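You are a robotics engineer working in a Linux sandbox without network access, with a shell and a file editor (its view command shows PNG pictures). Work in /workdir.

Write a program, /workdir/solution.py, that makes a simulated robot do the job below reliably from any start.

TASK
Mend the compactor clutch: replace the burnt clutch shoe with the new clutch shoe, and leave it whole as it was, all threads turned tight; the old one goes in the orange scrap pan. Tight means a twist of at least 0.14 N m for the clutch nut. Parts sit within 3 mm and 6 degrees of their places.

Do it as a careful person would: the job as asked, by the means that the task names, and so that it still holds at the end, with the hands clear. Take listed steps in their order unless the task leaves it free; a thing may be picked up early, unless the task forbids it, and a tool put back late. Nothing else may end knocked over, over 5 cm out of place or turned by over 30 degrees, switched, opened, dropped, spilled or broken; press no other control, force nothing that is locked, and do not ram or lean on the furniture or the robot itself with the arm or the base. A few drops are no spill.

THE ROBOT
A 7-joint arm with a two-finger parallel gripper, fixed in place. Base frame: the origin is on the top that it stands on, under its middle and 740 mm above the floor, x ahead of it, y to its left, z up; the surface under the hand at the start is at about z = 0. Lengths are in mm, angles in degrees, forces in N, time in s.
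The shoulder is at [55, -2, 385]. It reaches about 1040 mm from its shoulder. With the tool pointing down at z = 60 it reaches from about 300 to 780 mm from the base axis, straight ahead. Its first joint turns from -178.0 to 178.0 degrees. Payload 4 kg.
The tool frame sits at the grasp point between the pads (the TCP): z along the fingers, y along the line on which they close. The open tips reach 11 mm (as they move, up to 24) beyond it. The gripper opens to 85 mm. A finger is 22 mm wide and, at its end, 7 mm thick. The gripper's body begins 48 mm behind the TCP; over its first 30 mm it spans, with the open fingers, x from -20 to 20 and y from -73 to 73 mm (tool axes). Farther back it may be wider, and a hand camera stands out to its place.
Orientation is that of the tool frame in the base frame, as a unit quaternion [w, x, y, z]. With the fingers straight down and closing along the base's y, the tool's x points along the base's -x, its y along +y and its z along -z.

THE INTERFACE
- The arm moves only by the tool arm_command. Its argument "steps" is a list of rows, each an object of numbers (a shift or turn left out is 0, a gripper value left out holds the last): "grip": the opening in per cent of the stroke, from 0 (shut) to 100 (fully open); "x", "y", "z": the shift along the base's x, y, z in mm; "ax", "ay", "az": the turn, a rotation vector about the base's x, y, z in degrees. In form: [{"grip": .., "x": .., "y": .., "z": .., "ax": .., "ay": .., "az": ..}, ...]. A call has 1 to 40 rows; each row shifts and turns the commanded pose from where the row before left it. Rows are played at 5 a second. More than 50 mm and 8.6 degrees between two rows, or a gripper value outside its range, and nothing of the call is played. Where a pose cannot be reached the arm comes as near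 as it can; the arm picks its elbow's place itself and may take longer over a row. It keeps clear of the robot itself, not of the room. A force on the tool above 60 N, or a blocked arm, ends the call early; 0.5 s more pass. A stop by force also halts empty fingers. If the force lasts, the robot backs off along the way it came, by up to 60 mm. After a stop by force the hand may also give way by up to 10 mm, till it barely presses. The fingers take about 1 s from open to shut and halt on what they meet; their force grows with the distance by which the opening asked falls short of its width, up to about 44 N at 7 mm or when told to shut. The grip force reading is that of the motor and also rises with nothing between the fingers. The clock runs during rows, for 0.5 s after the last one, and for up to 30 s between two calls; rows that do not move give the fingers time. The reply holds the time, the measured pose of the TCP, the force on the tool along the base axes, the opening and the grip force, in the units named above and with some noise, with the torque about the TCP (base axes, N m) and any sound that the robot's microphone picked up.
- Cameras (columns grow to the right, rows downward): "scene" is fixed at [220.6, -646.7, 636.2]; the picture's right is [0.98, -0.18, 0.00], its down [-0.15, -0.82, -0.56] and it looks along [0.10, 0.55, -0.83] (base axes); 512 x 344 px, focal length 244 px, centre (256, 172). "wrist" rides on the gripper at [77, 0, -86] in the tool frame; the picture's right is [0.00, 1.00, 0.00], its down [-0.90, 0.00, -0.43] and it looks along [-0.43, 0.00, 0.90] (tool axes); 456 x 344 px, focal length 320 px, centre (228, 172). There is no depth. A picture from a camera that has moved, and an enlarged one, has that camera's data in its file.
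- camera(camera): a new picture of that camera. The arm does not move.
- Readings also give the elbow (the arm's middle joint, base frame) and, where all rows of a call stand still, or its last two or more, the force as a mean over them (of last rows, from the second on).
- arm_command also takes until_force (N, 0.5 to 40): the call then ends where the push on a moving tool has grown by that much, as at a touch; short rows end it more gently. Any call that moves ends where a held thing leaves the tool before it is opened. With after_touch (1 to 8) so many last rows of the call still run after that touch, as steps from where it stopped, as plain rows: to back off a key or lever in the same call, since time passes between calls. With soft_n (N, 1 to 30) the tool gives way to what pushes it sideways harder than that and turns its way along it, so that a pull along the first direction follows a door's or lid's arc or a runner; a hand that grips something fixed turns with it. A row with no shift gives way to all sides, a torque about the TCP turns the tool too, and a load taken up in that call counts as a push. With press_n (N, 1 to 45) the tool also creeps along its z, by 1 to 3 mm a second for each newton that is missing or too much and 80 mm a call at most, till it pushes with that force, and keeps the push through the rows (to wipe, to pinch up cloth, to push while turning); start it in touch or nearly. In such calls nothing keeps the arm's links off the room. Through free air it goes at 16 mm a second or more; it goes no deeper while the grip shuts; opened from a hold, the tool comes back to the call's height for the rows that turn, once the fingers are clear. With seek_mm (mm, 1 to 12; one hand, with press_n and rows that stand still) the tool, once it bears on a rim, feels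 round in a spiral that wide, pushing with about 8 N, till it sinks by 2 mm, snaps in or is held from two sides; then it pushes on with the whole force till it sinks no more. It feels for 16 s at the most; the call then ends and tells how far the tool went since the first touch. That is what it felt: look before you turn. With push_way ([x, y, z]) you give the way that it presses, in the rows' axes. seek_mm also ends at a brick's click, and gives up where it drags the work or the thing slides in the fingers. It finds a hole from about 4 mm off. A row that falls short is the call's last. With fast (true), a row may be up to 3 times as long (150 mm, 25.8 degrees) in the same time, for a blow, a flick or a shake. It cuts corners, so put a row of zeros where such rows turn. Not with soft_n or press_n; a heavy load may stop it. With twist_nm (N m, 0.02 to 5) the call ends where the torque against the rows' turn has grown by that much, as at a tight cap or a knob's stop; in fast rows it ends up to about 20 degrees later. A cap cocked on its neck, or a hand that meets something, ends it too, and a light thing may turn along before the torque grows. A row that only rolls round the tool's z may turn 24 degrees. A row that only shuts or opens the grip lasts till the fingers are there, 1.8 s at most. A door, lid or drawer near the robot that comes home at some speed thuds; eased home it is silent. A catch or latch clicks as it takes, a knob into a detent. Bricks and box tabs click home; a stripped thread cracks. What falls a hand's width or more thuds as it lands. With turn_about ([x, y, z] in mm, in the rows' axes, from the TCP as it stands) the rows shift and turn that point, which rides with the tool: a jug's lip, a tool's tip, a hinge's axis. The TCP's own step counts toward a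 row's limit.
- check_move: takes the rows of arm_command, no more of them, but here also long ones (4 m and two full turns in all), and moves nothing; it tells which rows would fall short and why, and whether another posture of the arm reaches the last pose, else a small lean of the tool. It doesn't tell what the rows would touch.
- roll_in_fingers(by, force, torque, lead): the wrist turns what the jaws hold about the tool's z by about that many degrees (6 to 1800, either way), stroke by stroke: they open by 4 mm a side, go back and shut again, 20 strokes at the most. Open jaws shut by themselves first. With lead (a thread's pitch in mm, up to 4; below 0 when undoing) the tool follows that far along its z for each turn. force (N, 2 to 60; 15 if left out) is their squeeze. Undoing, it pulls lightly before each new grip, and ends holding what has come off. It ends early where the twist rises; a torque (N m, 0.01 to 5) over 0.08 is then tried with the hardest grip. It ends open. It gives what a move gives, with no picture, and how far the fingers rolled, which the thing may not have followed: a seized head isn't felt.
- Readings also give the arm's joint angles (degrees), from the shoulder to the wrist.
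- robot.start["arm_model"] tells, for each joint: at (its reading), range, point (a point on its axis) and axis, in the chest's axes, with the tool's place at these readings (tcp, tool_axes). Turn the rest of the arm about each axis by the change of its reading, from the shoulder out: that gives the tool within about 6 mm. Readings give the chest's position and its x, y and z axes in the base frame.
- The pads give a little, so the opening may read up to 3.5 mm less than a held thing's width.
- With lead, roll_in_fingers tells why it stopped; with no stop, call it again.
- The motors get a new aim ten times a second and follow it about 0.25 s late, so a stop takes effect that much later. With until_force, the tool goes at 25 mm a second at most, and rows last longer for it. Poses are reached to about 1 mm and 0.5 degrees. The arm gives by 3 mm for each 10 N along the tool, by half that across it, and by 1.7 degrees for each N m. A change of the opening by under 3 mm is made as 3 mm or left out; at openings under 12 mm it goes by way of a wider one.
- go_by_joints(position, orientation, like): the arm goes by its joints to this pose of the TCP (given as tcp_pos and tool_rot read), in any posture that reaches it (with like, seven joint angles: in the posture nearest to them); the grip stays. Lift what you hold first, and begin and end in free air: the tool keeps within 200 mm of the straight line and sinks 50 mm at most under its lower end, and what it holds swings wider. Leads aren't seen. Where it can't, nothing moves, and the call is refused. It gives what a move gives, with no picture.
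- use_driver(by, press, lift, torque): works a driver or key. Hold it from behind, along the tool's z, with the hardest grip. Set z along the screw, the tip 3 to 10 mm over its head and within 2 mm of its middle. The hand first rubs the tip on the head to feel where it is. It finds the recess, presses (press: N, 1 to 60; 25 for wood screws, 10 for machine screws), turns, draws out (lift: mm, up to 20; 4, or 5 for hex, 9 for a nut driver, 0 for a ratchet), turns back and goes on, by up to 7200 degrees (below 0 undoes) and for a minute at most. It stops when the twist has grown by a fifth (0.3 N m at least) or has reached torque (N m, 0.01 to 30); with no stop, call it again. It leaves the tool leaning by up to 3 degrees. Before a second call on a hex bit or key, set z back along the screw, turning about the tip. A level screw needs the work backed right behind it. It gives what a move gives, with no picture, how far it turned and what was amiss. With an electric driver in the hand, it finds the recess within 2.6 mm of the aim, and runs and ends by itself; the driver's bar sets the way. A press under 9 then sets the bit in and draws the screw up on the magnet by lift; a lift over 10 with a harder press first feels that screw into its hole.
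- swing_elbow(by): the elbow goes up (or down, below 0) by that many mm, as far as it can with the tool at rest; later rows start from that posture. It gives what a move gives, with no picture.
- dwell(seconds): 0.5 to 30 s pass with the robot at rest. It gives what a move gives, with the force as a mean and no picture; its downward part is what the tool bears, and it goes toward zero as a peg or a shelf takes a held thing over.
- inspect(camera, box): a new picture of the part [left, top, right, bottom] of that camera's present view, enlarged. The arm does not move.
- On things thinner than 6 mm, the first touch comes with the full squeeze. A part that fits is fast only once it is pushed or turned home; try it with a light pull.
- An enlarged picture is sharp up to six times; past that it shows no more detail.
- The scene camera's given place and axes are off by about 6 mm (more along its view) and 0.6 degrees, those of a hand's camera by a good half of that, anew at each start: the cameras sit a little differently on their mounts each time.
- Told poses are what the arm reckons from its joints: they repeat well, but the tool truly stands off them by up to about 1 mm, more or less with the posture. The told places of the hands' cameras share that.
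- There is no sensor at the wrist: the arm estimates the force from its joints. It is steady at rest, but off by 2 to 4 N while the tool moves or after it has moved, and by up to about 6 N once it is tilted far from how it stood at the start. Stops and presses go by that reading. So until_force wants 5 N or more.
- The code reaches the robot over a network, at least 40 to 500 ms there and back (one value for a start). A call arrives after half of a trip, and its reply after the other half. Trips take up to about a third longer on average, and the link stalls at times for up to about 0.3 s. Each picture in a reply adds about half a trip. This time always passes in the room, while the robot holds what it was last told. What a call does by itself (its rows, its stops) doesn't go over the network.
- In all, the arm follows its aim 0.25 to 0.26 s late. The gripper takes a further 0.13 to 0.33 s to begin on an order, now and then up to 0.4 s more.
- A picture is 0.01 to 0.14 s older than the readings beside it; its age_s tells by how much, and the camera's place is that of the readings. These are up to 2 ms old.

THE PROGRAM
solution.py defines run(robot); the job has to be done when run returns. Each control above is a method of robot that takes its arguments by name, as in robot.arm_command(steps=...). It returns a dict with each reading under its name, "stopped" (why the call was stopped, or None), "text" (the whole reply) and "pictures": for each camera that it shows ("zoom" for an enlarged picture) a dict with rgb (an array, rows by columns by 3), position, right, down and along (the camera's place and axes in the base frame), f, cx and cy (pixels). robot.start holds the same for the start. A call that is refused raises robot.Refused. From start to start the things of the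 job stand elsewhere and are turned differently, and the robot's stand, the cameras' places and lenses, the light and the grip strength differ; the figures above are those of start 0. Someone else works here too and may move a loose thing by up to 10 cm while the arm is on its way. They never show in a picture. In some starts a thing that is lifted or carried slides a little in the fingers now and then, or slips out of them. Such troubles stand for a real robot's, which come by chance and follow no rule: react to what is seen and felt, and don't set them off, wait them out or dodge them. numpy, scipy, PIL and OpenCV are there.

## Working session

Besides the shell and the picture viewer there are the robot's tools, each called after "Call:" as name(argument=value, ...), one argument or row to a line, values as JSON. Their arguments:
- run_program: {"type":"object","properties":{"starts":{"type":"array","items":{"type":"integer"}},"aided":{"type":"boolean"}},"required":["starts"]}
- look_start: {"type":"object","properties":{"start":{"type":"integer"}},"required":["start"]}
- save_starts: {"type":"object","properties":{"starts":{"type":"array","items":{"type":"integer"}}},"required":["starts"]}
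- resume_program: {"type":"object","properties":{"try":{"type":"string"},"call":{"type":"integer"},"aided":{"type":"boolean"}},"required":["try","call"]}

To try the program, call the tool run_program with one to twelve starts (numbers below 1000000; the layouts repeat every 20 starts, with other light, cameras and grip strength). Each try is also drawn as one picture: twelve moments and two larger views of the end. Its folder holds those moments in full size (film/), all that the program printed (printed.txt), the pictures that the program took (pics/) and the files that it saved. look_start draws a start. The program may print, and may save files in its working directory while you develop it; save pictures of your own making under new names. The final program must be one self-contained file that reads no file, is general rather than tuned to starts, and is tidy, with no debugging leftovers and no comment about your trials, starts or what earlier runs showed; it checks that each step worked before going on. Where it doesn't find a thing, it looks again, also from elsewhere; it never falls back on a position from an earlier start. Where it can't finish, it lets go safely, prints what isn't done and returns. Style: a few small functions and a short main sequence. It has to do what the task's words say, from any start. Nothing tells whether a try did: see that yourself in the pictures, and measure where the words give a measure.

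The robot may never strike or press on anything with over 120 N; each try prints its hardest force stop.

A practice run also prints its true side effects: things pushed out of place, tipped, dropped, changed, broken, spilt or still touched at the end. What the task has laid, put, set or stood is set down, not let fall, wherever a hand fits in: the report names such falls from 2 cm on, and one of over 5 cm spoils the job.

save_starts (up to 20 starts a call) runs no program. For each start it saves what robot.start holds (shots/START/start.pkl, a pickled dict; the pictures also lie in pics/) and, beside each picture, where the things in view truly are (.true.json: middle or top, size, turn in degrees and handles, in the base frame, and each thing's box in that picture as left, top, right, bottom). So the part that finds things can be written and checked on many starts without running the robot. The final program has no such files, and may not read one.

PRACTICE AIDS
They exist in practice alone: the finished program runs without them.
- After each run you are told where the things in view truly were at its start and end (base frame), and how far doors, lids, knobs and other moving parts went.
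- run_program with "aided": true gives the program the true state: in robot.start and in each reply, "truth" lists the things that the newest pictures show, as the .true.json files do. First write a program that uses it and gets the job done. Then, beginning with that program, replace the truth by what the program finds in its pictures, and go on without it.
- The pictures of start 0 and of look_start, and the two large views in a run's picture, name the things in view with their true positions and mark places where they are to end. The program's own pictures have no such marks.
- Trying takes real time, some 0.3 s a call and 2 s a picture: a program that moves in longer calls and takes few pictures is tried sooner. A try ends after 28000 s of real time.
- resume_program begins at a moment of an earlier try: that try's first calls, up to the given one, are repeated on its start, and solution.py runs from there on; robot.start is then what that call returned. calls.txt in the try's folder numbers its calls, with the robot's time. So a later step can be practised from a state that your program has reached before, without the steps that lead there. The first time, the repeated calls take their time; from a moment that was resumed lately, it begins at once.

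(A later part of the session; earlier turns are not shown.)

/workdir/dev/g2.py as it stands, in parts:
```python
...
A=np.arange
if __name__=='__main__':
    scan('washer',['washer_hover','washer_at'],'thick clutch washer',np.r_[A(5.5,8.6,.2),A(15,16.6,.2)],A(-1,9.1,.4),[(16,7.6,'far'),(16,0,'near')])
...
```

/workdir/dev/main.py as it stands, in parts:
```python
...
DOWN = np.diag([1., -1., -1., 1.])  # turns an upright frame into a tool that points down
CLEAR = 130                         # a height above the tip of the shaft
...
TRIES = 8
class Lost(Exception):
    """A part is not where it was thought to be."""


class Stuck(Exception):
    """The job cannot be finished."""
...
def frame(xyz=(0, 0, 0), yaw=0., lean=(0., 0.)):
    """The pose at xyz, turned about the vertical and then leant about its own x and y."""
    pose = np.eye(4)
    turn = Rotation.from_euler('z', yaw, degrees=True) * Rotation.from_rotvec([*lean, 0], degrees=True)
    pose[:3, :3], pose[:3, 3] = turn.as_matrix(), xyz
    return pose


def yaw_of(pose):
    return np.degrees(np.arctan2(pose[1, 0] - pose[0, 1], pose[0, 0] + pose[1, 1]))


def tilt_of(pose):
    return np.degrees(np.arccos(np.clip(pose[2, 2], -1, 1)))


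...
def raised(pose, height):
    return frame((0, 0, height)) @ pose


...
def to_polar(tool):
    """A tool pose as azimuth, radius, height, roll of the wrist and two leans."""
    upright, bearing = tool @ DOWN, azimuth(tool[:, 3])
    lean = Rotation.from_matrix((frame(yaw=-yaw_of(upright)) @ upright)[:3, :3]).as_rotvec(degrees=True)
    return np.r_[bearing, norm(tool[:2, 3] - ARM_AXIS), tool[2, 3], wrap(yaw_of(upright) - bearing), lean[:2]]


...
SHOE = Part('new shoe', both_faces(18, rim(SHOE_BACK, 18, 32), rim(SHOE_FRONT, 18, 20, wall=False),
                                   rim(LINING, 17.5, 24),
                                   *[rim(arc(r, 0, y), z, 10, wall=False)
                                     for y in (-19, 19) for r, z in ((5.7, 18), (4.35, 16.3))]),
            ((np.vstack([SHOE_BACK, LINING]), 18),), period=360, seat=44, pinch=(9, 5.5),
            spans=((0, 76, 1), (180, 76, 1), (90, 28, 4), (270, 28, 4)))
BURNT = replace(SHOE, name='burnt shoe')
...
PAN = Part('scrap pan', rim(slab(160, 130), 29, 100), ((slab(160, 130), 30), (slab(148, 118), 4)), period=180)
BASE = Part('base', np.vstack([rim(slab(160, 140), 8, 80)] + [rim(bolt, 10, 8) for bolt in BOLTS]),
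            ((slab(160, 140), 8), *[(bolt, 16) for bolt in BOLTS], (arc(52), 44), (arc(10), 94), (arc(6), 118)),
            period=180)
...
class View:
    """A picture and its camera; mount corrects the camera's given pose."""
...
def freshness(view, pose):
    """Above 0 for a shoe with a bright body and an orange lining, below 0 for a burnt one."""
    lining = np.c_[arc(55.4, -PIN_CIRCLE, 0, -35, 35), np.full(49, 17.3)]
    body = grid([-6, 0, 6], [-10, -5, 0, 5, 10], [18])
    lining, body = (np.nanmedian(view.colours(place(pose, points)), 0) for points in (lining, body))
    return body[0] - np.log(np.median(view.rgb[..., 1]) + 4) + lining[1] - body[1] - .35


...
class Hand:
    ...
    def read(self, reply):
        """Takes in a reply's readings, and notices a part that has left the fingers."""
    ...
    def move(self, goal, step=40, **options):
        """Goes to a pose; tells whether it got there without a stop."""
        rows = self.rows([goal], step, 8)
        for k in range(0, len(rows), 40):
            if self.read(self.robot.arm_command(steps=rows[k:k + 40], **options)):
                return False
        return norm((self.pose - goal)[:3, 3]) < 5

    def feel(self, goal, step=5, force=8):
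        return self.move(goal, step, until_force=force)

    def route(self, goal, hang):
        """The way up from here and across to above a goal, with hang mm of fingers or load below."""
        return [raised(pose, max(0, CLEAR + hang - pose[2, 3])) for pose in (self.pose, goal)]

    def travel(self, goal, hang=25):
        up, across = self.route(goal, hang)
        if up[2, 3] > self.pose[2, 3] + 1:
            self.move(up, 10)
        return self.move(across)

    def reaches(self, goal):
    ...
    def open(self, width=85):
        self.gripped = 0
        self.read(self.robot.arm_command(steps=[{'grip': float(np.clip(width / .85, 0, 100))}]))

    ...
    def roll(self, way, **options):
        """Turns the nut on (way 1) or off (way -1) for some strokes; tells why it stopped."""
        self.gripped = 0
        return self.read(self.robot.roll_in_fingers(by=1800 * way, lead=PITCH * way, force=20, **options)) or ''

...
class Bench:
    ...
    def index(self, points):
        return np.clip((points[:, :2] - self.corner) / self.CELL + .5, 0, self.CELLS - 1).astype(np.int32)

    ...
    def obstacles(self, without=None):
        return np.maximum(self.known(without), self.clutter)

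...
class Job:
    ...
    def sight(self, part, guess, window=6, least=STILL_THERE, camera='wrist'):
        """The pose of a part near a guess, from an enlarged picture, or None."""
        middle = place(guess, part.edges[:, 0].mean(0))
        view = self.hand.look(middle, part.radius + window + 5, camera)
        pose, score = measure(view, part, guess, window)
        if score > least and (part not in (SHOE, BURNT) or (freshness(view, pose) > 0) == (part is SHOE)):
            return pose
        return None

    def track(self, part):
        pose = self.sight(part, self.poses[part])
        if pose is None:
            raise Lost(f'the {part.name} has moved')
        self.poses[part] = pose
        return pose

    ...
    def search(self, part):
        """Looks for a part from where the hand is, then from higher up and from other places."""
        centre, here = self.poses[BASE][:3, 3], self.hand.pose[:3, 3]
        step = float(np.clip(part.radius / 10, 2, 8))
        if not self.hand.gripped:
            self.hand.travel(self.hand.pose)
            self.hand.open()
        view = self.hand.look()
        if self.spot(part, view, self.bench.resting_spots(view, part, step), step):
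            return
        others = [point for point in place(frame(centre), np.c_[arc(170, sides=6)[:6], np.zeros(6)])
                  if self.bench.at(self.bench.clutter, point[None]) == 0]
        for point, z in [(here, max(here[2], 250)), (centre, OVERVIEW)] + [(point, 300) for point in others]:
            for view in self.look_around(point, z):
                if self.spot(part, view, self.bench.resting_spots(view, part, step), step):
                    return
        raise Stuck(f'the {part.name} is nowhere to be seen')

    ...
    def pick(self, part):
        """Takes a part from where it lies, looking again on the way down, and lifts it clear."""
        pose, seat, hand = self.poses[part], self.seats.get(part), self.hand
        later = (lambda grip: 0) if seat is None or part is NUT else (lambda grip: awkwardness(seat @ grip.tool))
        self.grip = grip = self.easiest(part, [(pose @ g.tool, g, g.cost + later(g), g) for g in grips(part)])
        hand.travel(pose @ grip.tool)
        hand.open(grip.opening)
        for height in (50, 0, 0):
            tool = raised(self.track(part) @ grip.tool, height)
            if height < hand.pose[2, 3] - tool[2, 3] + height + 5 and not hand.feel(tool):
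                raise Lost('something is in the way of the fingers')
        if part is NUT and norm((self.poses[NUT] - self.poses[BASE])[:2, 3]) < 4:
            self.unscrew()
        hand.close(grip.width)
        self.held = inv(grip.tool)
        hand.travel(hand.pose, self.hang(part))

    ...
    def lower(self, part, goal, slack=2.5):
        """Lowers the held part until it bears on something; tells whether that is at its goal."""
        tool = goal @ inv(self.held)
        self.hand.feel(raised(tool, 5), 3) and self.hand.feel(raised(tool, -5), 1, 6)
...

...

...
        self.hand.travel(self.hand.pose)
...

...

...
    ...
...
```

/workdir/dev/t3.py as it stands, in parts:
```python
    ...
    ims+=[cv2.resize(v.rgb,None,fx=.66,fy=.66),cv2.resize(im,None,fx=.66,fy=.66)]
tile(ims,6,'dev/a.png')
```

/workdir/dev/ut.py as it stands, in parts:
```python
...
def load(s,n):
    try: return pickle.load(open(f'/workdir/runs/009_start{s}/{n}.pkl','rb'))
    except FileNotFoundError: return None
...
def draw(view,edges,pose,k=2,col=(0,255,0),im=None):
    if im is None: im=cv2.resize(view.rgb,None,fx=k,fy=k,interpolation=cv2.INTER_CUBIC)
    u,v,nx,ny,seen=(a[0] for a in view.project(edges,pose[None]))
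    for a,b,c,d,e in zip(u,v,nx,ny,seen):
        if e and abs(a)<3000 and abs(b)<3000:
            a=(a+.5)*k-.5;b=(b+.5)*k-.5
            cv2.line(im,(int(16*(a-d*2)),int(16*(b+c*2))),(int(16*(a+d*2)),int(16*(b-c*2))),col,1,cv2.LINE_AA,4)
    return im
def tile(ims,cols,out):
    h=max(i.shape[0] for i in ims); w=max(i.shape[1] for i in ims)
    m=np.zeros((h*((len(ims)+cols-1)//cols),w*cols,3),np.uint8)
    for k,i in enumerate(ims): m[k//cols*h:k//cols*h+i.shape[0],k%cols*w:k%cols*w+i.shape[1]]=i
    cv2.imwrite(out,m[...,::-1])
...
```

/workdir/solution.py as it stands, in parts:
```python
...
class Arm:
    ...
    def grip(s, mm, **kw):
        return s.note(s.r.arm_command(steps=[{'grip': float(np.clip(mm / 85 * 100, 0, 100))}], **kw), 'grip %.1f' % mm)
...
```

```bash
        return (self.hand.pose @ self.held)[2, 3] < goal[2, 3] + slack

    def hover(self, part, goal, height):
        """Carries the held part to that height over its goal, allowing for how it sits in the fingers."""
        self.hand.travel(goal @ inv(self.held), self.hang(part))
        self.hand.feel(raised(goal @ inv(self.held), height))
        seen = self.check_hold(part)
        return self.hand.feel(raised(goal @ inv(self.held), height)) and seen

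    def let_go(self, part):
        """Opens the fingers, rises, and checks that the part has stayed."""
        self.poses[part] = self.hand.pose @ self.held
        self.hand.open(self.grip.opening)
        self.hand.travel(self.hand.pose)
        self.poses[part] = frame(self.poses[part][:3, 3], yaw_of(self.poses[part]))
        return self.track(part)

    def easiest_goal(self, part, goals):
        return self.easiest(part, [(goal @ inv(self.held), self.grip, 0, goal) for goal in goals])

    def park(self, part):
        """Sets the held part down on bare wood."""
        tried = []
        while len(tried) < TRIES:
            tried.append(self.bench.free_spot(part, tried))
            goal = self.easiest_goal(part, [frame((*tried[-1], 0), turn) for turn in range(0, 360, 15)])
            self.hover(part, goal, 40)
            if self.lower(part, goal, 5):
                self.let_go(part)
                return True
        raise Stuck(f'there is no room for the {part.name}')

    def scrap(self, part):
        """Sets the held part down in the pan, wherever that stands by then."""
        places = [frame((x, y, 4), turn) for x in (0, -10, 10) for y in (0, -25, 25) for turn in (90, 270)]
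        pan = self.poses[PAN]
        goal = self.easiest_goal(part, [pan @ place for place in places])
        self.hover(part, goal, 60)
        if self.sight(PAN, pan) is None:
            self.hand.travel(self.hand.pose, 60)
            self.search(PAN)
            return False
        if not self.lower(part, goal, 5):
            return False
        x, y, _ = place(inv(self.track(PAN) if False else pan), self.let_go(part)[:3, 3])
        return True

    def fit(self, part):
        """Puts the held part on its shaft or pins."""
        seat = self.seats[part]
        entry = 26 if part is SHOE else CLEAR - 5 - seat[2, 3]
        if self.grip.square and self.hover(part, seat, entry) and self.lower(part, seat):
            self.check_seat(part, self.let_go(part))
            return True
        return False

    def check_seat(self, part, pose):
        if norm((pose - self.seats[part])[:3, 3]) > 2.8 or tilt_of(pose) > 4:
            raise Lost(f'the {part.name} is not home')

    def screw_on(self, nut):
        """Sets the held nut on its thread and turns it tight."""
        start = raised(self.seats[nut], THREAD_START - nut.seat)
        start = self.easiest_goal(nut, [start @ frame(yaw=turn) for turn in range(0, 360, 15)])
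        if not (self.grip.square and self.hover(nut, start, 10) and self.lower(nut, start, 1.8)):
            return False
        for _ in range(TRIES):
            stop = self.hand.roll(1, torque=TIGHT)
            if stop or (self.hand.pose @ self.held)[2, 3] < nut.seat - 2:
                break
        self.check_seat(nut, self.let_go(nut))
        if 'torque asked' not in stop:
            raise Lost('the nut is not tight')
        return True

    def bring(self, part, put):
        """Takes a part and puts it away; takes it anew if it will not go, and finds it if it gets lost."""
        for _ in range(TRIES):
            try:
                self.pick(part)
                if put(part) or put(part):
                    return
                self.park(part)
            except Lost as trouble:
                print(f'{part.name}: {trouble}')
                self.search(part)
        raise Stuck(f'the {part.name} could not be placed')

    def withdraw(self):
        """Sets down whatever is still held, and takes the hand clear."""
        if self.hand.gripped:
            self.hand.feel(raised(self.hand.pose, -self.hand.pose[2, 3]), 3)
            self.hand.open(self.hand.width + 10)
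        self.hand.travel(self.hand.pose, 100)


def run(robot):
    job = Job(robot)
    try:
        job.find_clutch()
        job.calibrate()
        job.survey()
        for part in (NUT, WASHER, DRUM, KEEPER):
            job.bring(part, job.park)
        job.find_burnt_shoe()
        job.bring(BURNT, job.scrap)
        for part in (SHOE, KEEPER, DRUM, WASHER):
            job.bring(part, job.fit)
        job.bring(NUT, job.screw_on)
        print('The clutch has its new shoe, the nut is tight and the burnt shoe is in the pan.')
    except (Stuck, Lost, robot.Refused) as trouble:
        print(f'Not done: {trouble}.')
    job.withdraw()
E
cat > dev/t5.py <<'E'
import sys; sys.path.insert(0,'dev')
from main import *; import ut, time, pickle, json, glob
from ut import load,S,tru,tpose
M=pickle.load(open('dev/mount2.pkl','rb'))
# freshness
for name,fs in (('shoe',['shoe_hover','shoe_at','shoe_held','hub','hub2','shoe_160','survey0','survey1','survey2']),('burnt',['burnt_hover','burnt_held','hub','pan160','pan70','pan145','later0','later2'])):
  for f in fs:
    R=[]
    for s in S:
        d=load(s,f)
        if d is None: continue
        v=View(d['pic'],M[s][0])
        for t in tru(d,name):
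            if f[:3]=='sur' and t['foot_top_z'][0]>5: continue
            if f[:4]=='shoe' and np.linalg.norm(np.array(t['centre'][:2])-d['tcp'][:2])>15: continue
            if f[:3]=='hub' and t['foot_top_z'][0]<40: continue
            p=tpose(t,frame); p[:2,3]+=M[s][1][:2,3]-tru(load(s,'cal0'),'drum')[0]['centre'][:2]
            p,sc=measure(v,SHOE,p,3)
            if sc>.42: R.append(freshness(v,p))
    print(name,f,np.sort(R))
# scene drum
spots = grid(np.arange(-700, 850, 6), np.arange(-800, 800, 6), [DRUM.seat]); spots = spots[abs(norm(spots[:, :2] - ARM_AXIS, axis=1) - 480) < 270]
for s in range(20):
    st=pickle.load(open(f'shots/{s}/start.pkl','rb')); view=View(st['pictures']['scene'])
    T=[t for f in glob.glob(f'shots/{s}/**/*scene*.true.json',recursive=True) for t in (lambda d:d if isinstance(d,list) else d['things'])(json.load(open(f))) if t['name']=='clutch drum'][0]
    colours = np.array([view.colours(spots + (x, y, 33)) for x, y in arc(44, sides=6)[:6]])
    red = (colours[..., 1] > .3) & (colours[..., 2] < -.3)
    G=list(islice(view.matches(DRUM.edges[::2],spots[red.sum(0)>=3],[frame()],6),3))
    print(s,(red.sum(0)>=3).sum(),[(int(norm(g[:2,3]-T['centre'][:2])),round(float(view.score(DRUM.edges,g[None],4)[0]),2)) for g in G])
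E
python dev/t5.py 2>&1 | grep -v Warn
```

```text
shoe shoe_hover [0.64 0.79 0.93 1.1  1.31 1.35]
shoe shoe_at [0.43 0.53 0.78 0.85 1.34 1.37]
shoe shoe_held [1.48 1.48 1.56 1.57 1.64 1.69]
shoe hub [0.72 0.82 0.84 0.88 0.98 1.02 1.09 1.13 1.13 1.14 1.18 1.32 1.48 1.49]
shoe hub2 [0.72 0.79 0.83 0.85 0.94 1.   1.09 1.1  1.1  1.12 1.19 1.39 1.47 1.51]
shoe shoe_160 [0.68 0.73 0.89 1.01 1.02 1.03 1.11]
shoe survey0 [0.2  0.39 0.42 0.53 0.54 0.61]
shoe survey1 [0.27 0.55 0.6  0.67 0.75]
shoe survey2 [0.22 0.22 0.33 0.45 0.56 0.67]
burnt burnt_hover [-0.95 -0.82 -0.7  -0.59 -0.19 -0.16  0.02]
burnt burnt_held [-1.09 -1.08 -1.06 -1.01 -0.24 -0.17  0.01]
burnt hub [-0.88 -0.87 -0.86 -0.84 -0.77 -0.74 -0.54]
burnt pan160 [-0.66 -0.54 -0.53 -0.51 -0.47 -0.44 -0.4 ]
burnt pan70 [-1.54 -1.51 -1.48 -1.17 -1.12 -1.01 -0.88]
burnt pan145 [-1.62 -1.54 -1.48 -1.47 -1.45 -1.41 -1.38]
burnt later0 [-0.7  -0.69 -0.63 -0.5  -0.38 -0.36 -0.2 ]
burnt later2 [-0.76 -0.54 -0.49 -0.38  0.14]
0 76 [(7, 0.88), (31, 0.22)]
1 330 [(2, 0.65), (100, 0.46), (68, 0.35)]
2 128 [(13, 0.91), (45, 0.25), (28, 0.19)]
3 111 [(17, 0.88), (49, 0.26), (214, 0.09)]
4 72 [(6, 0.93), (388, 0.17), (35, 0.18)]
5 178 [(15, 0.79), (30, 0.28), (63, 0.24)]
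6 79 [(8, 0.95), (42, 0.22), (30, 0.27)]
7 162 [(14, 0.89), (54, 0.29), (70, 0.23)]
8 123 [(8, 0.89), (37, 0.29), (32, 0.17)]
9 359 [(30, 0.49), (9, 0.51), (76, 0.34)]
10 177 [(18, 0.79), (72, 0.22), (56, 0.22)]
11 222 [(13, 0.77), (91, 0.38), (228, 0.34)]
12 81 [(11, 0.89), (47, 0.24), (42, 0.22)]
13 93 [(13, 0.86), (32, 0.2), (37, 0.18)]
14 110 [(10, 0.9), (28, 0.3), (40, 0.2)]
15 291 [(6, 0.74), (89, 0.41), (60, 0.36)]
16 133 [(11, 0.88), (47, 0.25), (40, 0.16)]
17 120 [(13, 0.87), (47, 0.2), (36, 0.2)]
18 89 [(10, 0.89), (27, 0.2), (48, 0.21)]
19 135 [(10, 0.87), (37, 0.33), (26, 0.24)]
```

```bash
cd /workdir; df -h . | tail -1; python - <<'E'
s=open('dev/main.py').read()
def rep(a,b,n=1):
    global s
    assert s.count(a)>=1,a
    s=s.replace(a,b)
rep('''    """A part is not where it was thought to be."""
''','''    """A thing is not where it was thought to be: the given one, or else the one being handled."""

    def __init__(self, why, thing=None):
        super().__init__(why)
        self.thing = thing
''')
rep("body[1] - .35","body[1] - .55")
rep('''        if score > least and (part not in (SHOE, BURNT) or (freshness(view, pose) > 0) == (part is SHOE)):
            return pose
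        return None
''','''        if score < least or part in (SHOE, BURNT) and freshness(view, pose) * (1 if part is SHOE else -1) < -.2:
            return None
        return pose
''')
rep("raise Lost(f'the {part.name} has moved')","raise Lost(f'the {part.name} has moved', part)")
rep('''        return [raised(pose, max(0, CLEAR + hang - pose[2, 3])) for pose in (self.pose, goal)]

    def travel(self, goal, hang=25):
        up, across = self.route(goal, hang)
        if up[2, 3] > self.pose[2, 3] + 1:
            self.move(up, 10)
        return self.move(across)
''','''        low = max(CLEAR + hang, goal[2, 3])
        high = max(low, self.pose[2, 3])
        return [raised(pose, z - pose[2, 3]) for pose, z in ((self.pose, high), (goal, high), (goal, low))]

    def travel(self, goal, hang=25):
        for pose, step in zip(self.route(goal, hang), (10, 40, 30)):
            if norm(pose - self.pose) > 2 or norm((pose - self.pose)[:3, :3]) > .03:
                self.move(pose, step)
''')
rep('''            tool = raised(self.track(part) @ grip.tool, height)
            if height < hand.pose[2, 3] - tool[2, 3] + height + 5 and not hand.feel(tool):
''','''            if not hand.feel(raised(self.track(part) @ grip.tool, height)):
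''')
a=s.index("        places = [frame((x, y, 4), turn)"); b=s.index("    def fit(self")
s=s[:a]+'''        places = [frame((x, y, 4), turn) for x in (0, -10, 10) for y in (0, -25, 25) for turn in (90, 270)]
        goal = self.easiest_goal(part, [self.poses[PAN] @ spot for spot in places])
        spot = inv(self.poses[PAN]) @ goal
        self.hover(part, goal, 50)
        goal = frame((*self.track(PAN)[:2, 3], 0), yaw_of(self.poses[PAN])) @ spot
        if not (self.hand.feel(raised(goal @ inv(self.held), 35)) and self.lower(part, goal, 5)):
            return False
        self.let_go(part)
        self.track(PAN)
        return True

'''+s[b:]
a=s.index("        for _ in range(TRIES):\n            try:"); b=s.index("        raise Stuck(f'the {part.name} could not be placed')")
s=s[:a]+'''        missing = None
        for _ in range(TRIES):
            try:
                if missing:
                    self.search(missing)
                missing = None
                if not self.hand.gripped:
                    self.pick(part)
                if put(part) or put(part):
                    return
                self.park(part)
            except Lost as trouble:
                print(f'{part.name}: {trouble}')
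                missing = trouble.thing or part
'''+s[b:]
rep('''        if not self.hand.gripped:
            self.hand.travel(self.hand.pose)
            self.hand.open()
''','''        self.hand.travel(self.hand.pose)
        if not self.hand.gripped:
            self.hand.open()
''')
open('dev/main.py','w').write(s)
E
cat > dev/spy.py <<'E'


# ======== development logging
import sys as _sys, time as _time, pickle as _pickle, traceback as _tb
np.set_printoptions(precision=1, suppress=True, linewidth=220)
_LOG = None; _EV = []; _TRUTH = [None]; _N = [0]
def _log(*a): print(*a, file=_LOG)
_NAMES = {'nut': 'clutch nut', 'washer': 'thick clutch washer', 'keeper plate': 'shoe keeper plate', 'drum': 'clutch drum', 'new shoe': 'clutch shoe', 'burnt shoe': 'burnt clutch shoe', 'scrap pan': 'orange scrap pan'}
def _ps(p): return '%s y%.0f t%.1f' % (p[:3, 3], yaw_of(p), tilt_of(p))
class _Spy:
    def __init__(s, r): s._r = r; s.start = r.start; s.Refused = r.Refused
    def __getattr__(s, name):
        def call(**kw):
            _N[0] += 1
            if _HOOK: _HOOK(s._r, name, kw)
            rep = getattr(s._r, name)(**kw)
            if rep.get('truth'): _TRUTH[0] = rep['truth']
            if 'tcp_pos' in rep:
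                T = frame(rep['tcp_pos']); T[:3, :3] = Rotation.from_quat(np.roll(rep['tool_rot'], -1)).as_matrix(); P = to_polar(T)
                known = ('clock','tcp_pos','tool_rot','force','torque','grip_width','finger_force','joint angles','elbow','chest','joints allow','mean force','stopped')
                extra = [l for l in rep['text'].split('\n') if not l.startswith(known) and l != rep['stopped']]
                st = (rep['stopped'] or '').replace("the force on the tool changed by as much as was asked; the commanded pose now lies on the row's line, as far along as the tool got", 'touch')
                _log('    #%d %s%s t=%.0f %s roll=%.0f lean=%s F=%s w=%.1f ff=%.0f q=%s %s %s' % (_N[0], name[:4], '*' if 'until_force' in kw else '', rep['clock'], rep['tcp_pos'], P[3], P[4:], rep['force'], rep['grip_width'], rep['finger_force'], np.round(rep['joint angles']).astype(int), 'STOP:' + st if st else '', extra or ''))
                if st and st != 'touch' and 'come off' not in st and 'torque asked' not in st: _EV.append('#%d STOP %s z=%.0f' % (_N[0], st[:50], rep['tcp_pos'][2]))
                if any('heard' in l or 'reach' in l for l in extra): _EV.append('#%d %s' % (_N[0], ' '.join(l[:40] for l in extra if 'heard' in l or 'reach' in l)))
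            elif name == 'check_move' and 'short' in rep['text']: _log('    #%d check' % _N[0], rep['text'][:150])
            return rep
        return call
_HOOK = None
_measure = measure
def measure(view, part, guess, window, *a, **k):
    pose, score = _measure(view, part, guess, window, *a, **k)
    tr = ''
    if _TRUTH[0]:
        L = sorted((t for t in _TRUTH[0] if t['name'] == _NAMES.get(part.name) and 'centre' in t), key=lambda t: norm(np.array(t['centre']) - pose[:3, 3]))
        if L: tr = 'TRUE %s foot %s y%s t%s' % (L[0]['centre'], L[0]['foot_top_z'][0], L[0]['yaw'], L[0]['tilt'])
    _log('  #%d see %s %s d=%s score %.2f %s %s' % (_N[0], part.name, _ps(pose), (pose - guess)[:3, 3], score, 'fresh %.2f' % freshness(view, pose) if part in (SHOE, BURNT) else '', tr))
    if score < .65:
        _pickle.dump((np.uint8(view.rgb), view.pose, view.focal, view.centre, part.name, guess, window, pose, score), open('low%03d.pkl' % _N[0], 'wb'))
    return pose, score
def _wrap(cls, name):
    f = getattr(cls, name)
    def g(self, *a, **k):
        arg = a[0].name if a and isinstance(a[0], Part) else ''
        _log('%s %s' % (name, arg))
        if name == 'search' and _N[0] and getattr(self, '_surveyed', 0): _EV.append('#%d search %s' % (_N[0], arg))
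        try: r = f(self, *a, **k)
        except Lost as e:
            _log('LOST in', name, e); raise
        if name == 'survey':
            self._surveyed = 1
            o = self.bench.obstacles(); cv2.imwrite('map.png', cv2.applyColorMap(np.uint8(np.clip(np.sqrt(o) * 18, 0, 255)), cv2.COLORMAP_TURBO)[::-1, ::-1])
        if name == 'calibrate': _log('  mount', self.hand.mount.round(2).tolist(), 'base', _ps(self.poses[BASE]))
        if name == 'easiest' and isinstance(r, Grip):
            _log('  grip', _ps(r.tool @ DOWN), r.width, r.opening, r.square, r.cost)
            if r.cost: _EV.append('#%d %s grip w%d o%d t%.0f c%.1f' % (_N[0], arg, r.width, r.opening, tilt_of(r.tool @ DOWN), r.cost))
        if name == 'check_hold':
            d = self.grip.tool @ self.held; _log('  hold', _ps(d), r)
            if not r or norm(d[:3, 3]) > 2 or tilt_of(d) > 2: _EV.append('#%d %s hold %s %s' % (_N[0], arg, _ps(d), r))
        if name == 'lower':
            gap = (self.hand.pose @ self.held)[2, 3] - a[1][2, 3]; _log('  lowered gap %.1f' % gap, r)
            if not r: _EV.append('#%d %s hung %.1f' % (_N[0], arg, gap))
        return r
    setattr(cls, name, g)
for _n in 'find_clutch calibrate survey search pick park scrap fit screw_on easiest check_hold lower find_burnt_shoe withdraw'.split(): _wrap(Job, _n)
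_run = run
def run(robot):
    global _LOG
    _LOG = open('log.txt', 'w', buffering=1); t = _time.process_time()
    try: _run(_Spy(robot))
    except Exception: _tb.print_exc(file=_LOG); print(_tb.format_exc()[-500:])
    _log('EVENTS', '; '.join(_EV)); print('; '.join(_EV)[:700], 'cpu %.0f' % (_time.process_time() - t))
E
cat dev/main.py dev/spy.py > solution.py; python -c "import solution"
```

```text
/dev/vda        252G  1.9G   80G   3% /
```

Call:
run_program(
  starts=[8],
  aided=true,
)

```text
start 8: the program ran to its end; ended at 856 s after 256 calls; force stops 0; side effects: none; picture: runs/011_start8/film.png
truly, at the start (base frame, mm): clutch shoe middle [618.0, 81.0, 9.0], turned 95.0 degrees; clutch drum middle [450.0, 240.0, 71.0], turned 0.0 degrees; thick clutch washer middle [450.0, 240.0, 100.0], turned 0.0 degrees; orange scrap pan top [680.0, 260.0, 4.0], turned 0.0 degrees
truly, at the end (base frame, mm): clutch drum middle [450.0, 241.0, 71.0], turned 0.0 degrees; thick clutch washer middle [450.0, 240.0, 100.0], turned 0.0 degrees; clutch nut middle [450.0, 240.0, 109.0], turned 176.0 degrees; burnt clutch shoe middle [681.0, 257.0, 13.0], turned -90.0 degrees; orange scrap pan top [680.0, 260.0, 4.0], turned 0.0 degrees; clutch leaflet middle [532.0, 471.0, 133.0], turned -5.0 degrees; orange scrap pan middle [680.0, 260.0, 15.0], turned 0.0 degrees
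The clutch has its new shoe, the nut is tight and the burnt shoe is in the pan.
#54 nut hold [-1.7 -0.6 -1.2] y-1 t0.0 True; #57 STOP stopped in row 11: touch z=27; #78 STOP stopped in row 9: touch z=26; #99 STOP stopped in row 9: touch z=57; #120 STOP stopped in row 9: touch z=29; #142 burnt shoe hold [-2.9 -0.8 -0.5] y-0 t0.0 True; #147 STOP stopped in row 9: touch z=23; #168 STOP stopped in row 8: touch z=63; #188 STOP stopped in row 8: touch z=92; #208 STOP stopped in row 8: touch z=101; #228 STOP stopped in row 9: touch z=122; #249 STOP stopped in row 9: touch z=142 cpu 15
```

```bash
cd /workdir; grep -v "^    #" runs/011_start8/log.txt | cut -c1-170 | grep -v "^easiest\|^lower\|^check_hold" | head -150
```

```text
find_clutch 
  #2 see drum [457.4 236.5  40.7] y0 t0.0 d=[-0.6 -7.5 -4.3] score 0.77  TRUE [450.0, 240.0, 71.0] foot 45.0 y0.0 t0
  #5 see drum [449.6 239.6  42. ] y0 t0.0 d=[-2.4  1.6 -3. ] score 0.89  TRUE [450.0, 240.0, 71.0] foot 45.0 y0.0 t0
calibrate 
  #19 see nut [449.4 241.1 104.4] y31 t0.0 d=[0.2 0.2 0.4] score 0.94  TRUE [450.0, 240.0, 109.0] foot 104.0 y0.0 t0
  mount [-1.0, 0.92, -2.7, -0.09, -0.06, 0.03] base [449.2 241.    0. ] y0 t0.0
survey 
search scrap pan
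  #31 see scrap pan [680.7 259.6  -3. ] y-0 t0.0 d=[ 1.5 -3.3 -3. ] score 0.97  
search new shoe
  #34 see new shoe [616.8  76.5  -0.9] y95 t0.0 d=[ 0.2 -0.8 -0.9] score 0.97 fresh 0.78 TRUE [618.0, 81.0, 9.0] foot 0.0 y95.0 t0
pick nut
  grip [ 0.  0. 26.] y0 t0.0 19 31 True 0.0
  #39 see nut [449.6 241.2 104.3] y29 t0.0 d=[ 0.2  0.1 -0.1] score 0.90  TRUE [450.0, 240.0, 109.0] foot 104.0 y0.0 t0
  #41 see nut [449.5 241.1 104.2] y30 t0.0 d=[-0.1 -0.1 -0.1] score 0.96  TRUE [450.0, 240.0, 109.0] foot 104.0 y0.0 t0
  #43 see nut [449.3 241.6 104.9] y19 t0.0 d=[-0.3  0.4  0.7] score 0.57  TRUE [450.0, 240.0, 109.0] foot 104.0 y0.0 t0
park nut
  #54 see nut [448.3 126.1  38.3] y-76 t0.2 d=[-1.   1.5 -1.2] score 0.88  TRUE [449.0, 125.0, 44.0] foot 38.0 y75.0 t1
  hold [-1.7 -0.6 -1.2] y-1 t0.0 True
  lowered gap -0.1 True
  #60 see nut [449.9 124.8  -1.1] y-73 t0.0 d=[ 0.3  0.  -1. ] score 0.91  TRUE [451.0, 124.0, 5.0] foot 0.0 y76.0 t0
pick washer
  grip [ 0.   0.  25.4] y0 t0.0 32 44 True 0.0
  #64 see washer [448.9 240.8  96. ] y32 t0.0 d=[-0.3 -0.2 -0. ] score 0.83  TRUE [450.0, 240.0, 100.0] foot 96.0 y0.0 t0
  #66 see washer [448.9 241.   95.8] y32 t0.0 d=[ 0.   0.2 -0.2] score 0.82  TRUE [450.0, 240.0, 100.0] foot 96.0 y0.0 t0
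  #68 see washer [448.9 240.9  96. ] y32 t0.0 d=[-0.  -0.1  0.2] score 0.81  TRUE [450.0, 240.0, 100.0] foot 96.0 y0.0 t0
park washer
  #75 see washer [316.7 241.6  38.7] y45 t0.1 d=[-0.2  1.  -0. ] score 0.86  TRUE [317.0, 241.0, 43.0] foot 39.0 y13.0 t0
  hold [ 0.5  0.8 -0. ] y-0 t0.0 True
  lowered gap 0.1 True
  #81 see washer [317.3 241.7   0.7] y45 t0.0 d=[0.1 0.3 0.6] score 0.92  TRUE [318.0, 241.0, 4.0] foot 0.0 y13.0 t0
pick drum
  grip [ 0.   0.  56.2] y0 t0.0 52 64 True 0.0
  #85 see drum [449.3 240.8  45.2] y32 t0.0 d=[ 0.  -0.1  0.2] score 0.90  TRUE [450.0, 240.0, 71.0] foot 45.0 y0.0 t0
  #87 see drum [449.2 240.9  45.1] y32 t0.0 d=[-0.1  0.1 -0.1] score 0.91  TRUE [450.0, 240.0, 71.0] foot 45.0 y0.0 t0
  #89 see drum [449.2 241.2  45.5] y32 t0.0 d=[0.  0.3 0.4] score 0.79  TRUE [450.0, 240.0, 71.0] foot 45.0 y0.0 t0
park drum
  #96 see drum [352.2  79.6  38.6] y15 t0.3 d=[-1.   0.9 -0.1] score 0.83  TRUE [353.0, 79.0, 64.0] foot 38.0 y-17.0 t1
  hold [-0.7  1.2 -0.1] y-0 t0.0 True
  lowered gap 0.7 True
  #102 see drum [353.7  78.2  -0.4] y15 t0.0 d=[ 0.6  0.1 -1.1] score 0.97  TRUE [354.0, 78.0, 25.0] foot 0.0 y-17.0 t0
pick keeper plate
  grip [ 0.   0.  29.1] y15 t0.0 32 44 True 0.0
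  #106 see keeper plate [448.9 241.5  62.3] y32 t0.0 d=[-0.3  0.5  0.3] score 0.72  TRUE [450.0, 240.0, 69.0] foot 62.0 y0.0 t0
  #108 see keeper plate [448.9 241.3  62.2] y32 t0.0 d=[-0.  -0.2 -0.1] score 0.64  TRUE [450.0, 240.0, 69.0] foot 62.0 y0.0 t0
  #110 see keeper plate [449.  241.3  62.3] y32 t0.0 d=[ 0.1 -0.   0. ] score 0.58  TRUE [450.0, 240.0, 69.0] foot 62.0 y0.0 t0
park keeper plate
  #117 see keeper plate [497.8  46.1  39.6] y-15 t0.1 d=[-1.3  0.9  0.8] score 0.70  TRUE [498.0, 45.0, 46.0] foot 38.0 y-47.0 t1
  hold [-1.5  0.5  0.8] y-0 t0.0 True
  lowered gap 0.9 True
  #123 see keeper plate [499.7  44.7   0.5] y-15 t0.0 d=[ 0.9 -0.2 -0.4] score 0.97  TRUE [500.0, 44.0, 7.0] foot 0.0 y-47.0 t0
find_burnt_shoe 
pick burnt shoe
  grip [ 1.  0. 18.] y180 t0.0 76 85 True 0.0
  #131 see burnt shoe [415.2 260.6  43.3] y150 t0.0 d=[-0.6  0.1 -0.7] score 0.84 fresh -1.06 TRUE [413.0, 262.0, 53.0] foot 44.0 y150.0 t0
  #133 see burnt shoe [415.4 260.6  43.6] y150 t0.0 d=[ 0.2 -0.1  0.2] score 0.73 fresh -1.10 TRUE [413.0, 262.0, 53.0] foot 44.0 y150.0 t0
  #135 see burnt shoe [415.5 260.7  44.1] y150 t0.0 d=[0.1 0.1 0.6] score 0.50 fresh -0.11 TRUE [413.0, 262.0, 53.0] foot 44.0 y150.0 t0
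scrap burnt shoe
  #142 see burnt shoe [680.4 263.   50.3] y-90 t0.3 d=[-0.8  2.9 -0.5] score 0.69 fresh -1.49 TRUE [681.0, 258.0, 59.0] foot 50.0 y-90.0 t0
  hold [-2.9 -0.8 -0.5] y-0 t0.0 True
  #144 see scrap pan [679.3 261.5  -1.3] y-0 t0.0 d=[-1.5  1.9  1.7] score 0.79  TRUE [680.0, 260.0, 15.0] foot 0.0 y0.0 t0
  lowered gap 0.2 True
  #150 see burnt shoe [680.2 260.9   3.4] y-90 t0.0 d=[ 0.5 -0.5 -0.9] score 0.92 fresh -0.93 TRUE [681.0, 257.0, 13.0] foot 4.0 y-90.0 t0
  #151 see scrap pan [679.2 257.9  -3.4] y-0 t0.0 d=[-0.1 -3.6 -2.1] score 0.99  TRUE [680.0, 260.0, 15.0] foot 0.0 y0.0 t0
pick new shoe
  grip [ 1.  0. 18.] y180 t0.0 76 85 True 0.0
  #155 see new shoe [617.6  77.9  -0. ] y95 t0.0 d=[0.8 1.4 0.9] score 0.92 fresh 0.76 TRUE [618.0, 81.0, 9.0] foot 0.0 y95.0 t0
  #157 see new shoe [617.4  78.   -0.3] y95 t0.0 d=[-0.1  0.1 -0.3] score 0.90 fresh 0.68 TRUE [618.0, 81.0, 9.0] foot 0.0 y95.0 t0
  #159 see new shoe [617.5  78.1   0. ] y95 t0.0 d=[0.1 0.2 0.3] score 0.87 fresh 0.42 TRUE [618.0, 81.0, 9.0] foot 0.0 y95.0 t0
fit new shoe
  #165 see new shoe [415.8 261.3  68.8] y150 t0.2 d=[ 0.3  0.2 -0.4] score 0.86 fresh 0.62 TRUE [413.0, 263.0, 78.0] foot 69.0 y150.0 t0
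  hold [-0.1 -0.3 -0.4] y0 t0.0 True
  lowered gap 0.3 True
  #171 see new shoe [416.4 260.4  44.5] y149 t0.0 d=[ 0.7 -0.1  0.2] score 0.89 fresh 1.02 TRUE [413.0, 262.0, 53.0] foot 44.0 y150.0 t0
pick keeper plate
  grip [ 0.   0.  29.1] y0 t0.0 32 44 True 0.0
  #175 see keeper plate [499.8  44.7   0.5] y-15 t0.0 d=[ 0.1 -0.   0. ] score 0.96  TRUE [500.0, 44.0, 7.0] foot 0.0 y-47.0 t0
  #177 see keeper plate [499.8  44.9   0.5] y-15 t0.0 d=[0.  0.2 0. ] score 0.88  TRUE [500.0, 44.0, 7.0] foot 0.0 y-47.0 t0
  #179 see keeper plate [499.9  44.9   0.2] y-15 t0.0 d=[ 0.2  0.1 -0.3] score 0.74  TRUE [500.0, 44.0, 7.0] foot 0.0 y-47.0 t0
fit keeper plate
  #185 see keeper plate [449.2 241.7 123.9] y32 t0.2 d=[-0.2  1.3 -0.6] score 0.75  TRUE [450.0, 241.0, 131.0] foot 124.0 y0.0 t0
  hold [ 0.5  1.2 -0.6] y0 t0.0 True
  lowered gap 0.8 True
  #191 see keeper plate [449.5 241.3  62.5] y32 t0.0 d=[-0.   0.1 -0.3] score 0.76  TRUE [450.0, 240.0, 69.0] foot 62.0 y0.0 t0
pick drum
  grip [ 0.   0.  56.2] y0 t0.0 52 64 True 0.0
  #195 see drum [353.2  78.1  -0.4] y15 t0.0 d=[-0.4 -0.1 -0. ] score 0.97  TRUE [354.0, 78.0, 25.0] foot 0.0 y-17.0 t0
  #197 see drum [353.7  78.4  -0.3] y15 t0.0 d=[0.4 0.3 0.1] score 0.95  TRUE [354.0, 78.0, 25.0] foot 0.0 y-17.0 t0
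  #199 see drum [353.7  78.3   0.1] y15 t0.0 d=[ 0.  -0.1  0.5] score 0.84  TRUE [354.0, 78.0, 25.0] foot 0.0 y-17.0 t0
fit drum
  #205 see drum [449.  241.2 126.2] y32 t0.0 d=[0.  1.1 0.4] score 0.87  TRUE [450.0, 240.0, 152.0] foot 126.0 y0.0 t0
  hold [0.6 0.9 0.4] y0 t0.0 True
  lowered gap 0.3 True
  #211 see drum [449.2 241.4  44.9] y32 t0.0 d=[ 0.2  0.4 -0.4] score 0.92  TRUE [450.0, 241.0, 71.0] foot 45.0 y0.0 t0
pick washer
  grip [ 0.   0.  25.4] y0 t0.0 32 44 True 0.0
  #215 see washer [317.2 241.8   1. ] y45 t0.0 d=[-0.1  0.1  0.3] score 0.91  TRUE [318.0, 241.0, 4.0] foot 0.0 y13.0 t0
  #217 see washer [317.5 242.    1. ] y45 t0.0 d=[ 0.3  0.3 -0. ] score 0.89  TRUE [318.0, 241.0, 4.0] foot 0.0 y13.0 t0
  #219 see washer [317.2 241.7   0.4] y45 t0.0 d=[-0.3 -0.3 -0.6] score 0.86  TRUE [318.0, 241.0, 4.0] foot 0.0 y13.0 t0
fit washer
  #225 see washer [447.4 241.9 124.4] y31 t0.4 d=[-1.4  0.2 -0.9] score 0.86  TRUE [448.0, 241.0, 129.0] foot 125.0 y-1.0 t1
  hold [-1.1  0.9 -0.9] y-0 t0.0 True
  lowered gap -0.6 True
  #231 see washer [449.1 241.2  95.7] y32 t0.0 d=[-0.3  0.4  0.3] score 0.82  TRUE [450.0, 240.0, 100.0] foot 96.0 y0.0 t0
pick nut
  grip [ 0.  0. 26.] y0 t0.0 19 31 True 0.0
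  #235 see nut [449.8 125.1  -1.2] y-73 t0.0 d=[-0.1  0.2 -0.1] score 0.90  TRUE [451.0, 124.0, 5.0] foot 0.0 y76.0 t0
  #237 see nut [449.9 124.9  -0.6] y-75 t0.0 d=[ 0.2 -0.2  0.6] score 0.94  TRUE [451.0, 124.0, 5.0] foot 0.0 y76.0 t0
  #239 see nut [450.2 124.5   0.4] y-74 t0.0 d=[ 0.3 -0.4  0.9] score 0.92  TRUE [451.0, 124.0, 5.0] foot 0.0 y76.0 t0
screw_on nut
  #246 see nut [448.9 242.8 124.4] y30 t0.2 d=[ 0.4  1.4 -1. ] score 0.84  TRUE [449.0, 242.0, 130.0] foot 124.0 y-178.0 t0
  hold [ 1.  1. -1.] y-1 t0.0 True
  lowered gap -0.1 True
  #255 see nut [449.  239.8 105.8] y-95 t0.0 d=[-2.   1.1 -1.2] score 0.83  TRUE [450.0, 240.0, 109.0] foot 104.0 y176.0 t0
withdraw 
EVENTS #54 nut hold [-1.7 -0.6 -1.2] y-1 t0.0 True; #57 STOP stopped in row 11: touch z=27; #78 STOP stopped in row 9: touch z=26; #99 STOP stopped in row 9: touch z=57; 
```

View /workdir/runs/011_start8/film.png

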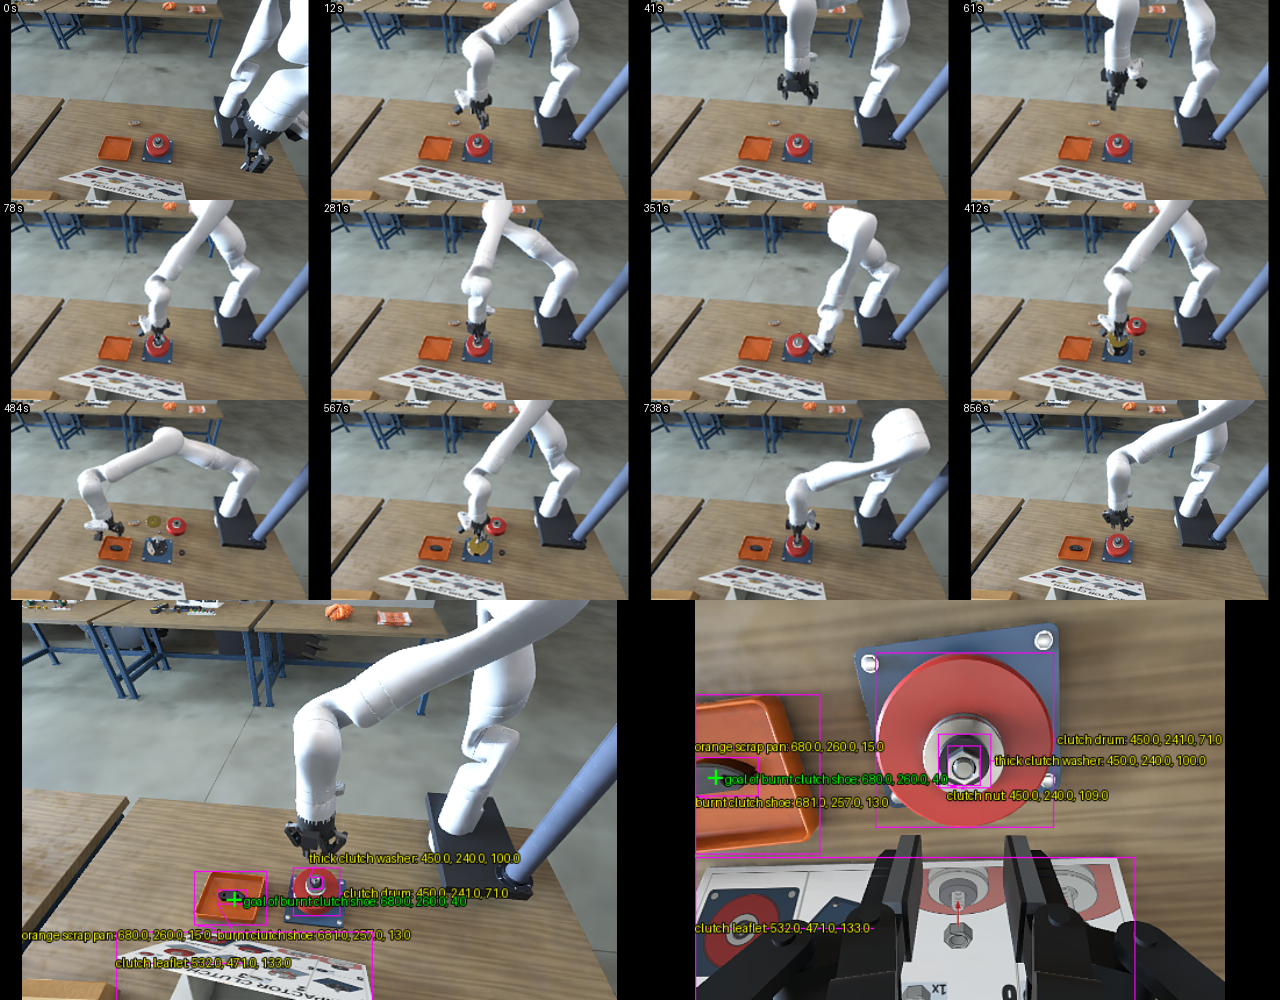

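View /workdir/runs/011_start8/map.png

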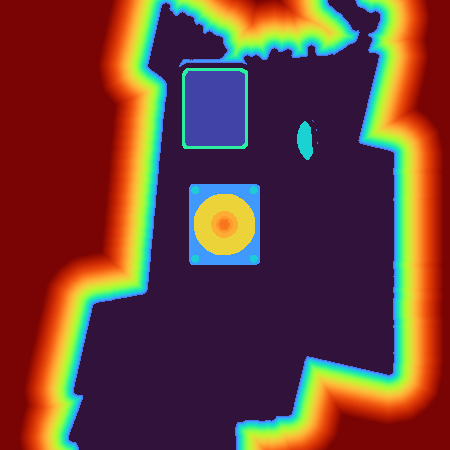

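```bash
cd /workdir; cat > dev/low.py <<'E'
import sys; sys.path.insert(0,'dev')
import main; from main import *; import ut, pickle
def getlow(f):
    rgb,pose,focal,centre,name,guess,window,p,score=pickle.load(open(f,'rb'))
    v=View.__new__(View); v.rgb=np.float32(rgb); v.pose,v.focal,v.centre=pose,focal,centre; v.size=np.array(rgb.shape[1::-1]); v.fields={}
    part=[x for x in vars(main).values() if isinstance(x,Part) and x.name==name][0]
    return v,part,guess,window,p,score
if __name__=='__main__':
    ims=[]
    for f in sys.argv[1:]:
        v,part,guess,window,p,score=getlow(f)
        p2,s2=measure(v,part,guess,window)
        print(f,part.name,'was %.2f now %.2f at guess %.2f'%(score,s2,v.score(part.edges,guess[None])[0]),p2[:3,3].round(1),round(yaw_of(p2)),round(tilt_of(p2),1))
        im=ut.draw(v,part.edges,p2,1,im=np.uint8(v.rgb)); cv2.putText(im,'%s %s %.2f'%(f[5:],part.name,s2),(3,12),0,.4,(255,255,0)); ims.append(im)
    ut.tile(ims,min(4,len(ims)),'dev/a.png')
E
python dev/low.py runs/011_start8/low*.pkl; grep -n "roll\|#25[0-9]" runs/011_start8/log.txt | grep "roll t\|#25[0-9]" | cut -c1-260
```

```text
runs/011_start8/low043.pkl nut was 0.57 now 0.57 at guess 0.76 [449.3 241.6 104.9] 19 0.0
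runs/011_start8/low108.pkl keeper plate was 0.64 now 0.64 at guess 0.65 [448.9 241.3  62.2] 32 0.0
runs/011_start8/low110.pkl keeper plate was 0.58 now 0.58 at guess 0.58 [449.  241.3  62.3] 32 0.0
runs/011_start8/low135.pkl burnt shoe was 0.50 now 0.50 at guess 0.41 [415.5 260.7  44.1] 150 0.0
39:    #45 roll t=147 [450.1, 240.4, 134.8] roll=-153 lean=[ 0.1 -0.1] F=[-1.7, -1.1, -1.0] w=31.2 ff=0 q=[ -1  56 -56 102  58  55 159]  ['fingers rolled: -761.0', 'strokes: 6']
40:    #46 roll t=216 [450.2, 240.3, 138.7] roll=-153 lean=[-0.1  0.6] F=[-2.5, -1.0, -2.2] w=29.1 ff=0 q=[ -2  56 -56 103  57  54 159]  ['fingers rolled: -720.0', 'strokes: 5']
41:    #47 roll t=281 [450.1, 239.3, 146.8] roll=-152 lean=[-0.7  0.7] F=[-1.2, -1.7, -2.0] w=18.9 ff=22 q=[ -3  56 -57 102  56  56 161] STOP:it has come off its thread and is still held ['fingers rolled: -720.0', 'strokes: 5']
312:    #250 roll t=738 [450.4, 240.3, 138.2] roll=151 lean=[0.4 0.7] F=[-1.6, 0.9, 0.6] w=29.1 ff=0 q=[  63   49   49  105  -49   49 -166]  ['fingers rolled: 930.0', 'strokes: 6']
313:    #251 roll t=810 [449.4, 240.3, 134.6] roll=150 lean=[0.6 0.7] F=[-0.8, -1.0, -1.5] w=29.1 ff=0 q=[  63   50   50  105  -50   49 -166]  ['fingers rolled: 900.0', 'strokes: 6']
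314:    #252 roll t=849 [449.8, 240.1, 133.9] roll=-129 lean=[ 0.7 -0.4] F=[-1.6, 0.0, -1.8] w=29.6 ff=0 q=[  51   44   30  105  -31   39 -101] STOP:the twist at the wrist rose to the torque asked for ['fingers rolled: 322.0', 'strokes: 4']
315:    #253 arm_ t=850 [449.8, 240.1, 133.9] roll=-129 lean=[ 0.7 -0.4] F=[-1.5, -0.1, -1.9] w=29.6 ff=0 q=[  51   44   30  105  -31   39 -101]  
316:    #254 arm_ t=852 [449.2, 240.6, 154.5] roll=-129 lean=[ 0.7 -0.4] F=[-0.6, -0.7, -2.8] w=29.6 ff=0 q=[  53   42   31  104  -30   42 -103]  
317:  #255 see nut [449.  239.8 105.8] y-95 t0.0 d=[-2.   1.1 -1.2] score 0.83  TRUE [450.0, 240.0, 109.0] foot 104.0 y176.0 t0
319:    #256 arm_ t=855 [449.4, 240.3, 230.4] roll=-129 lean=[ 0.7 -0.4] F=[-1.4, 0.1, -3.5] w=29.6 ff=0 q=[  56   34   36  100  -24   53 -107]  
```

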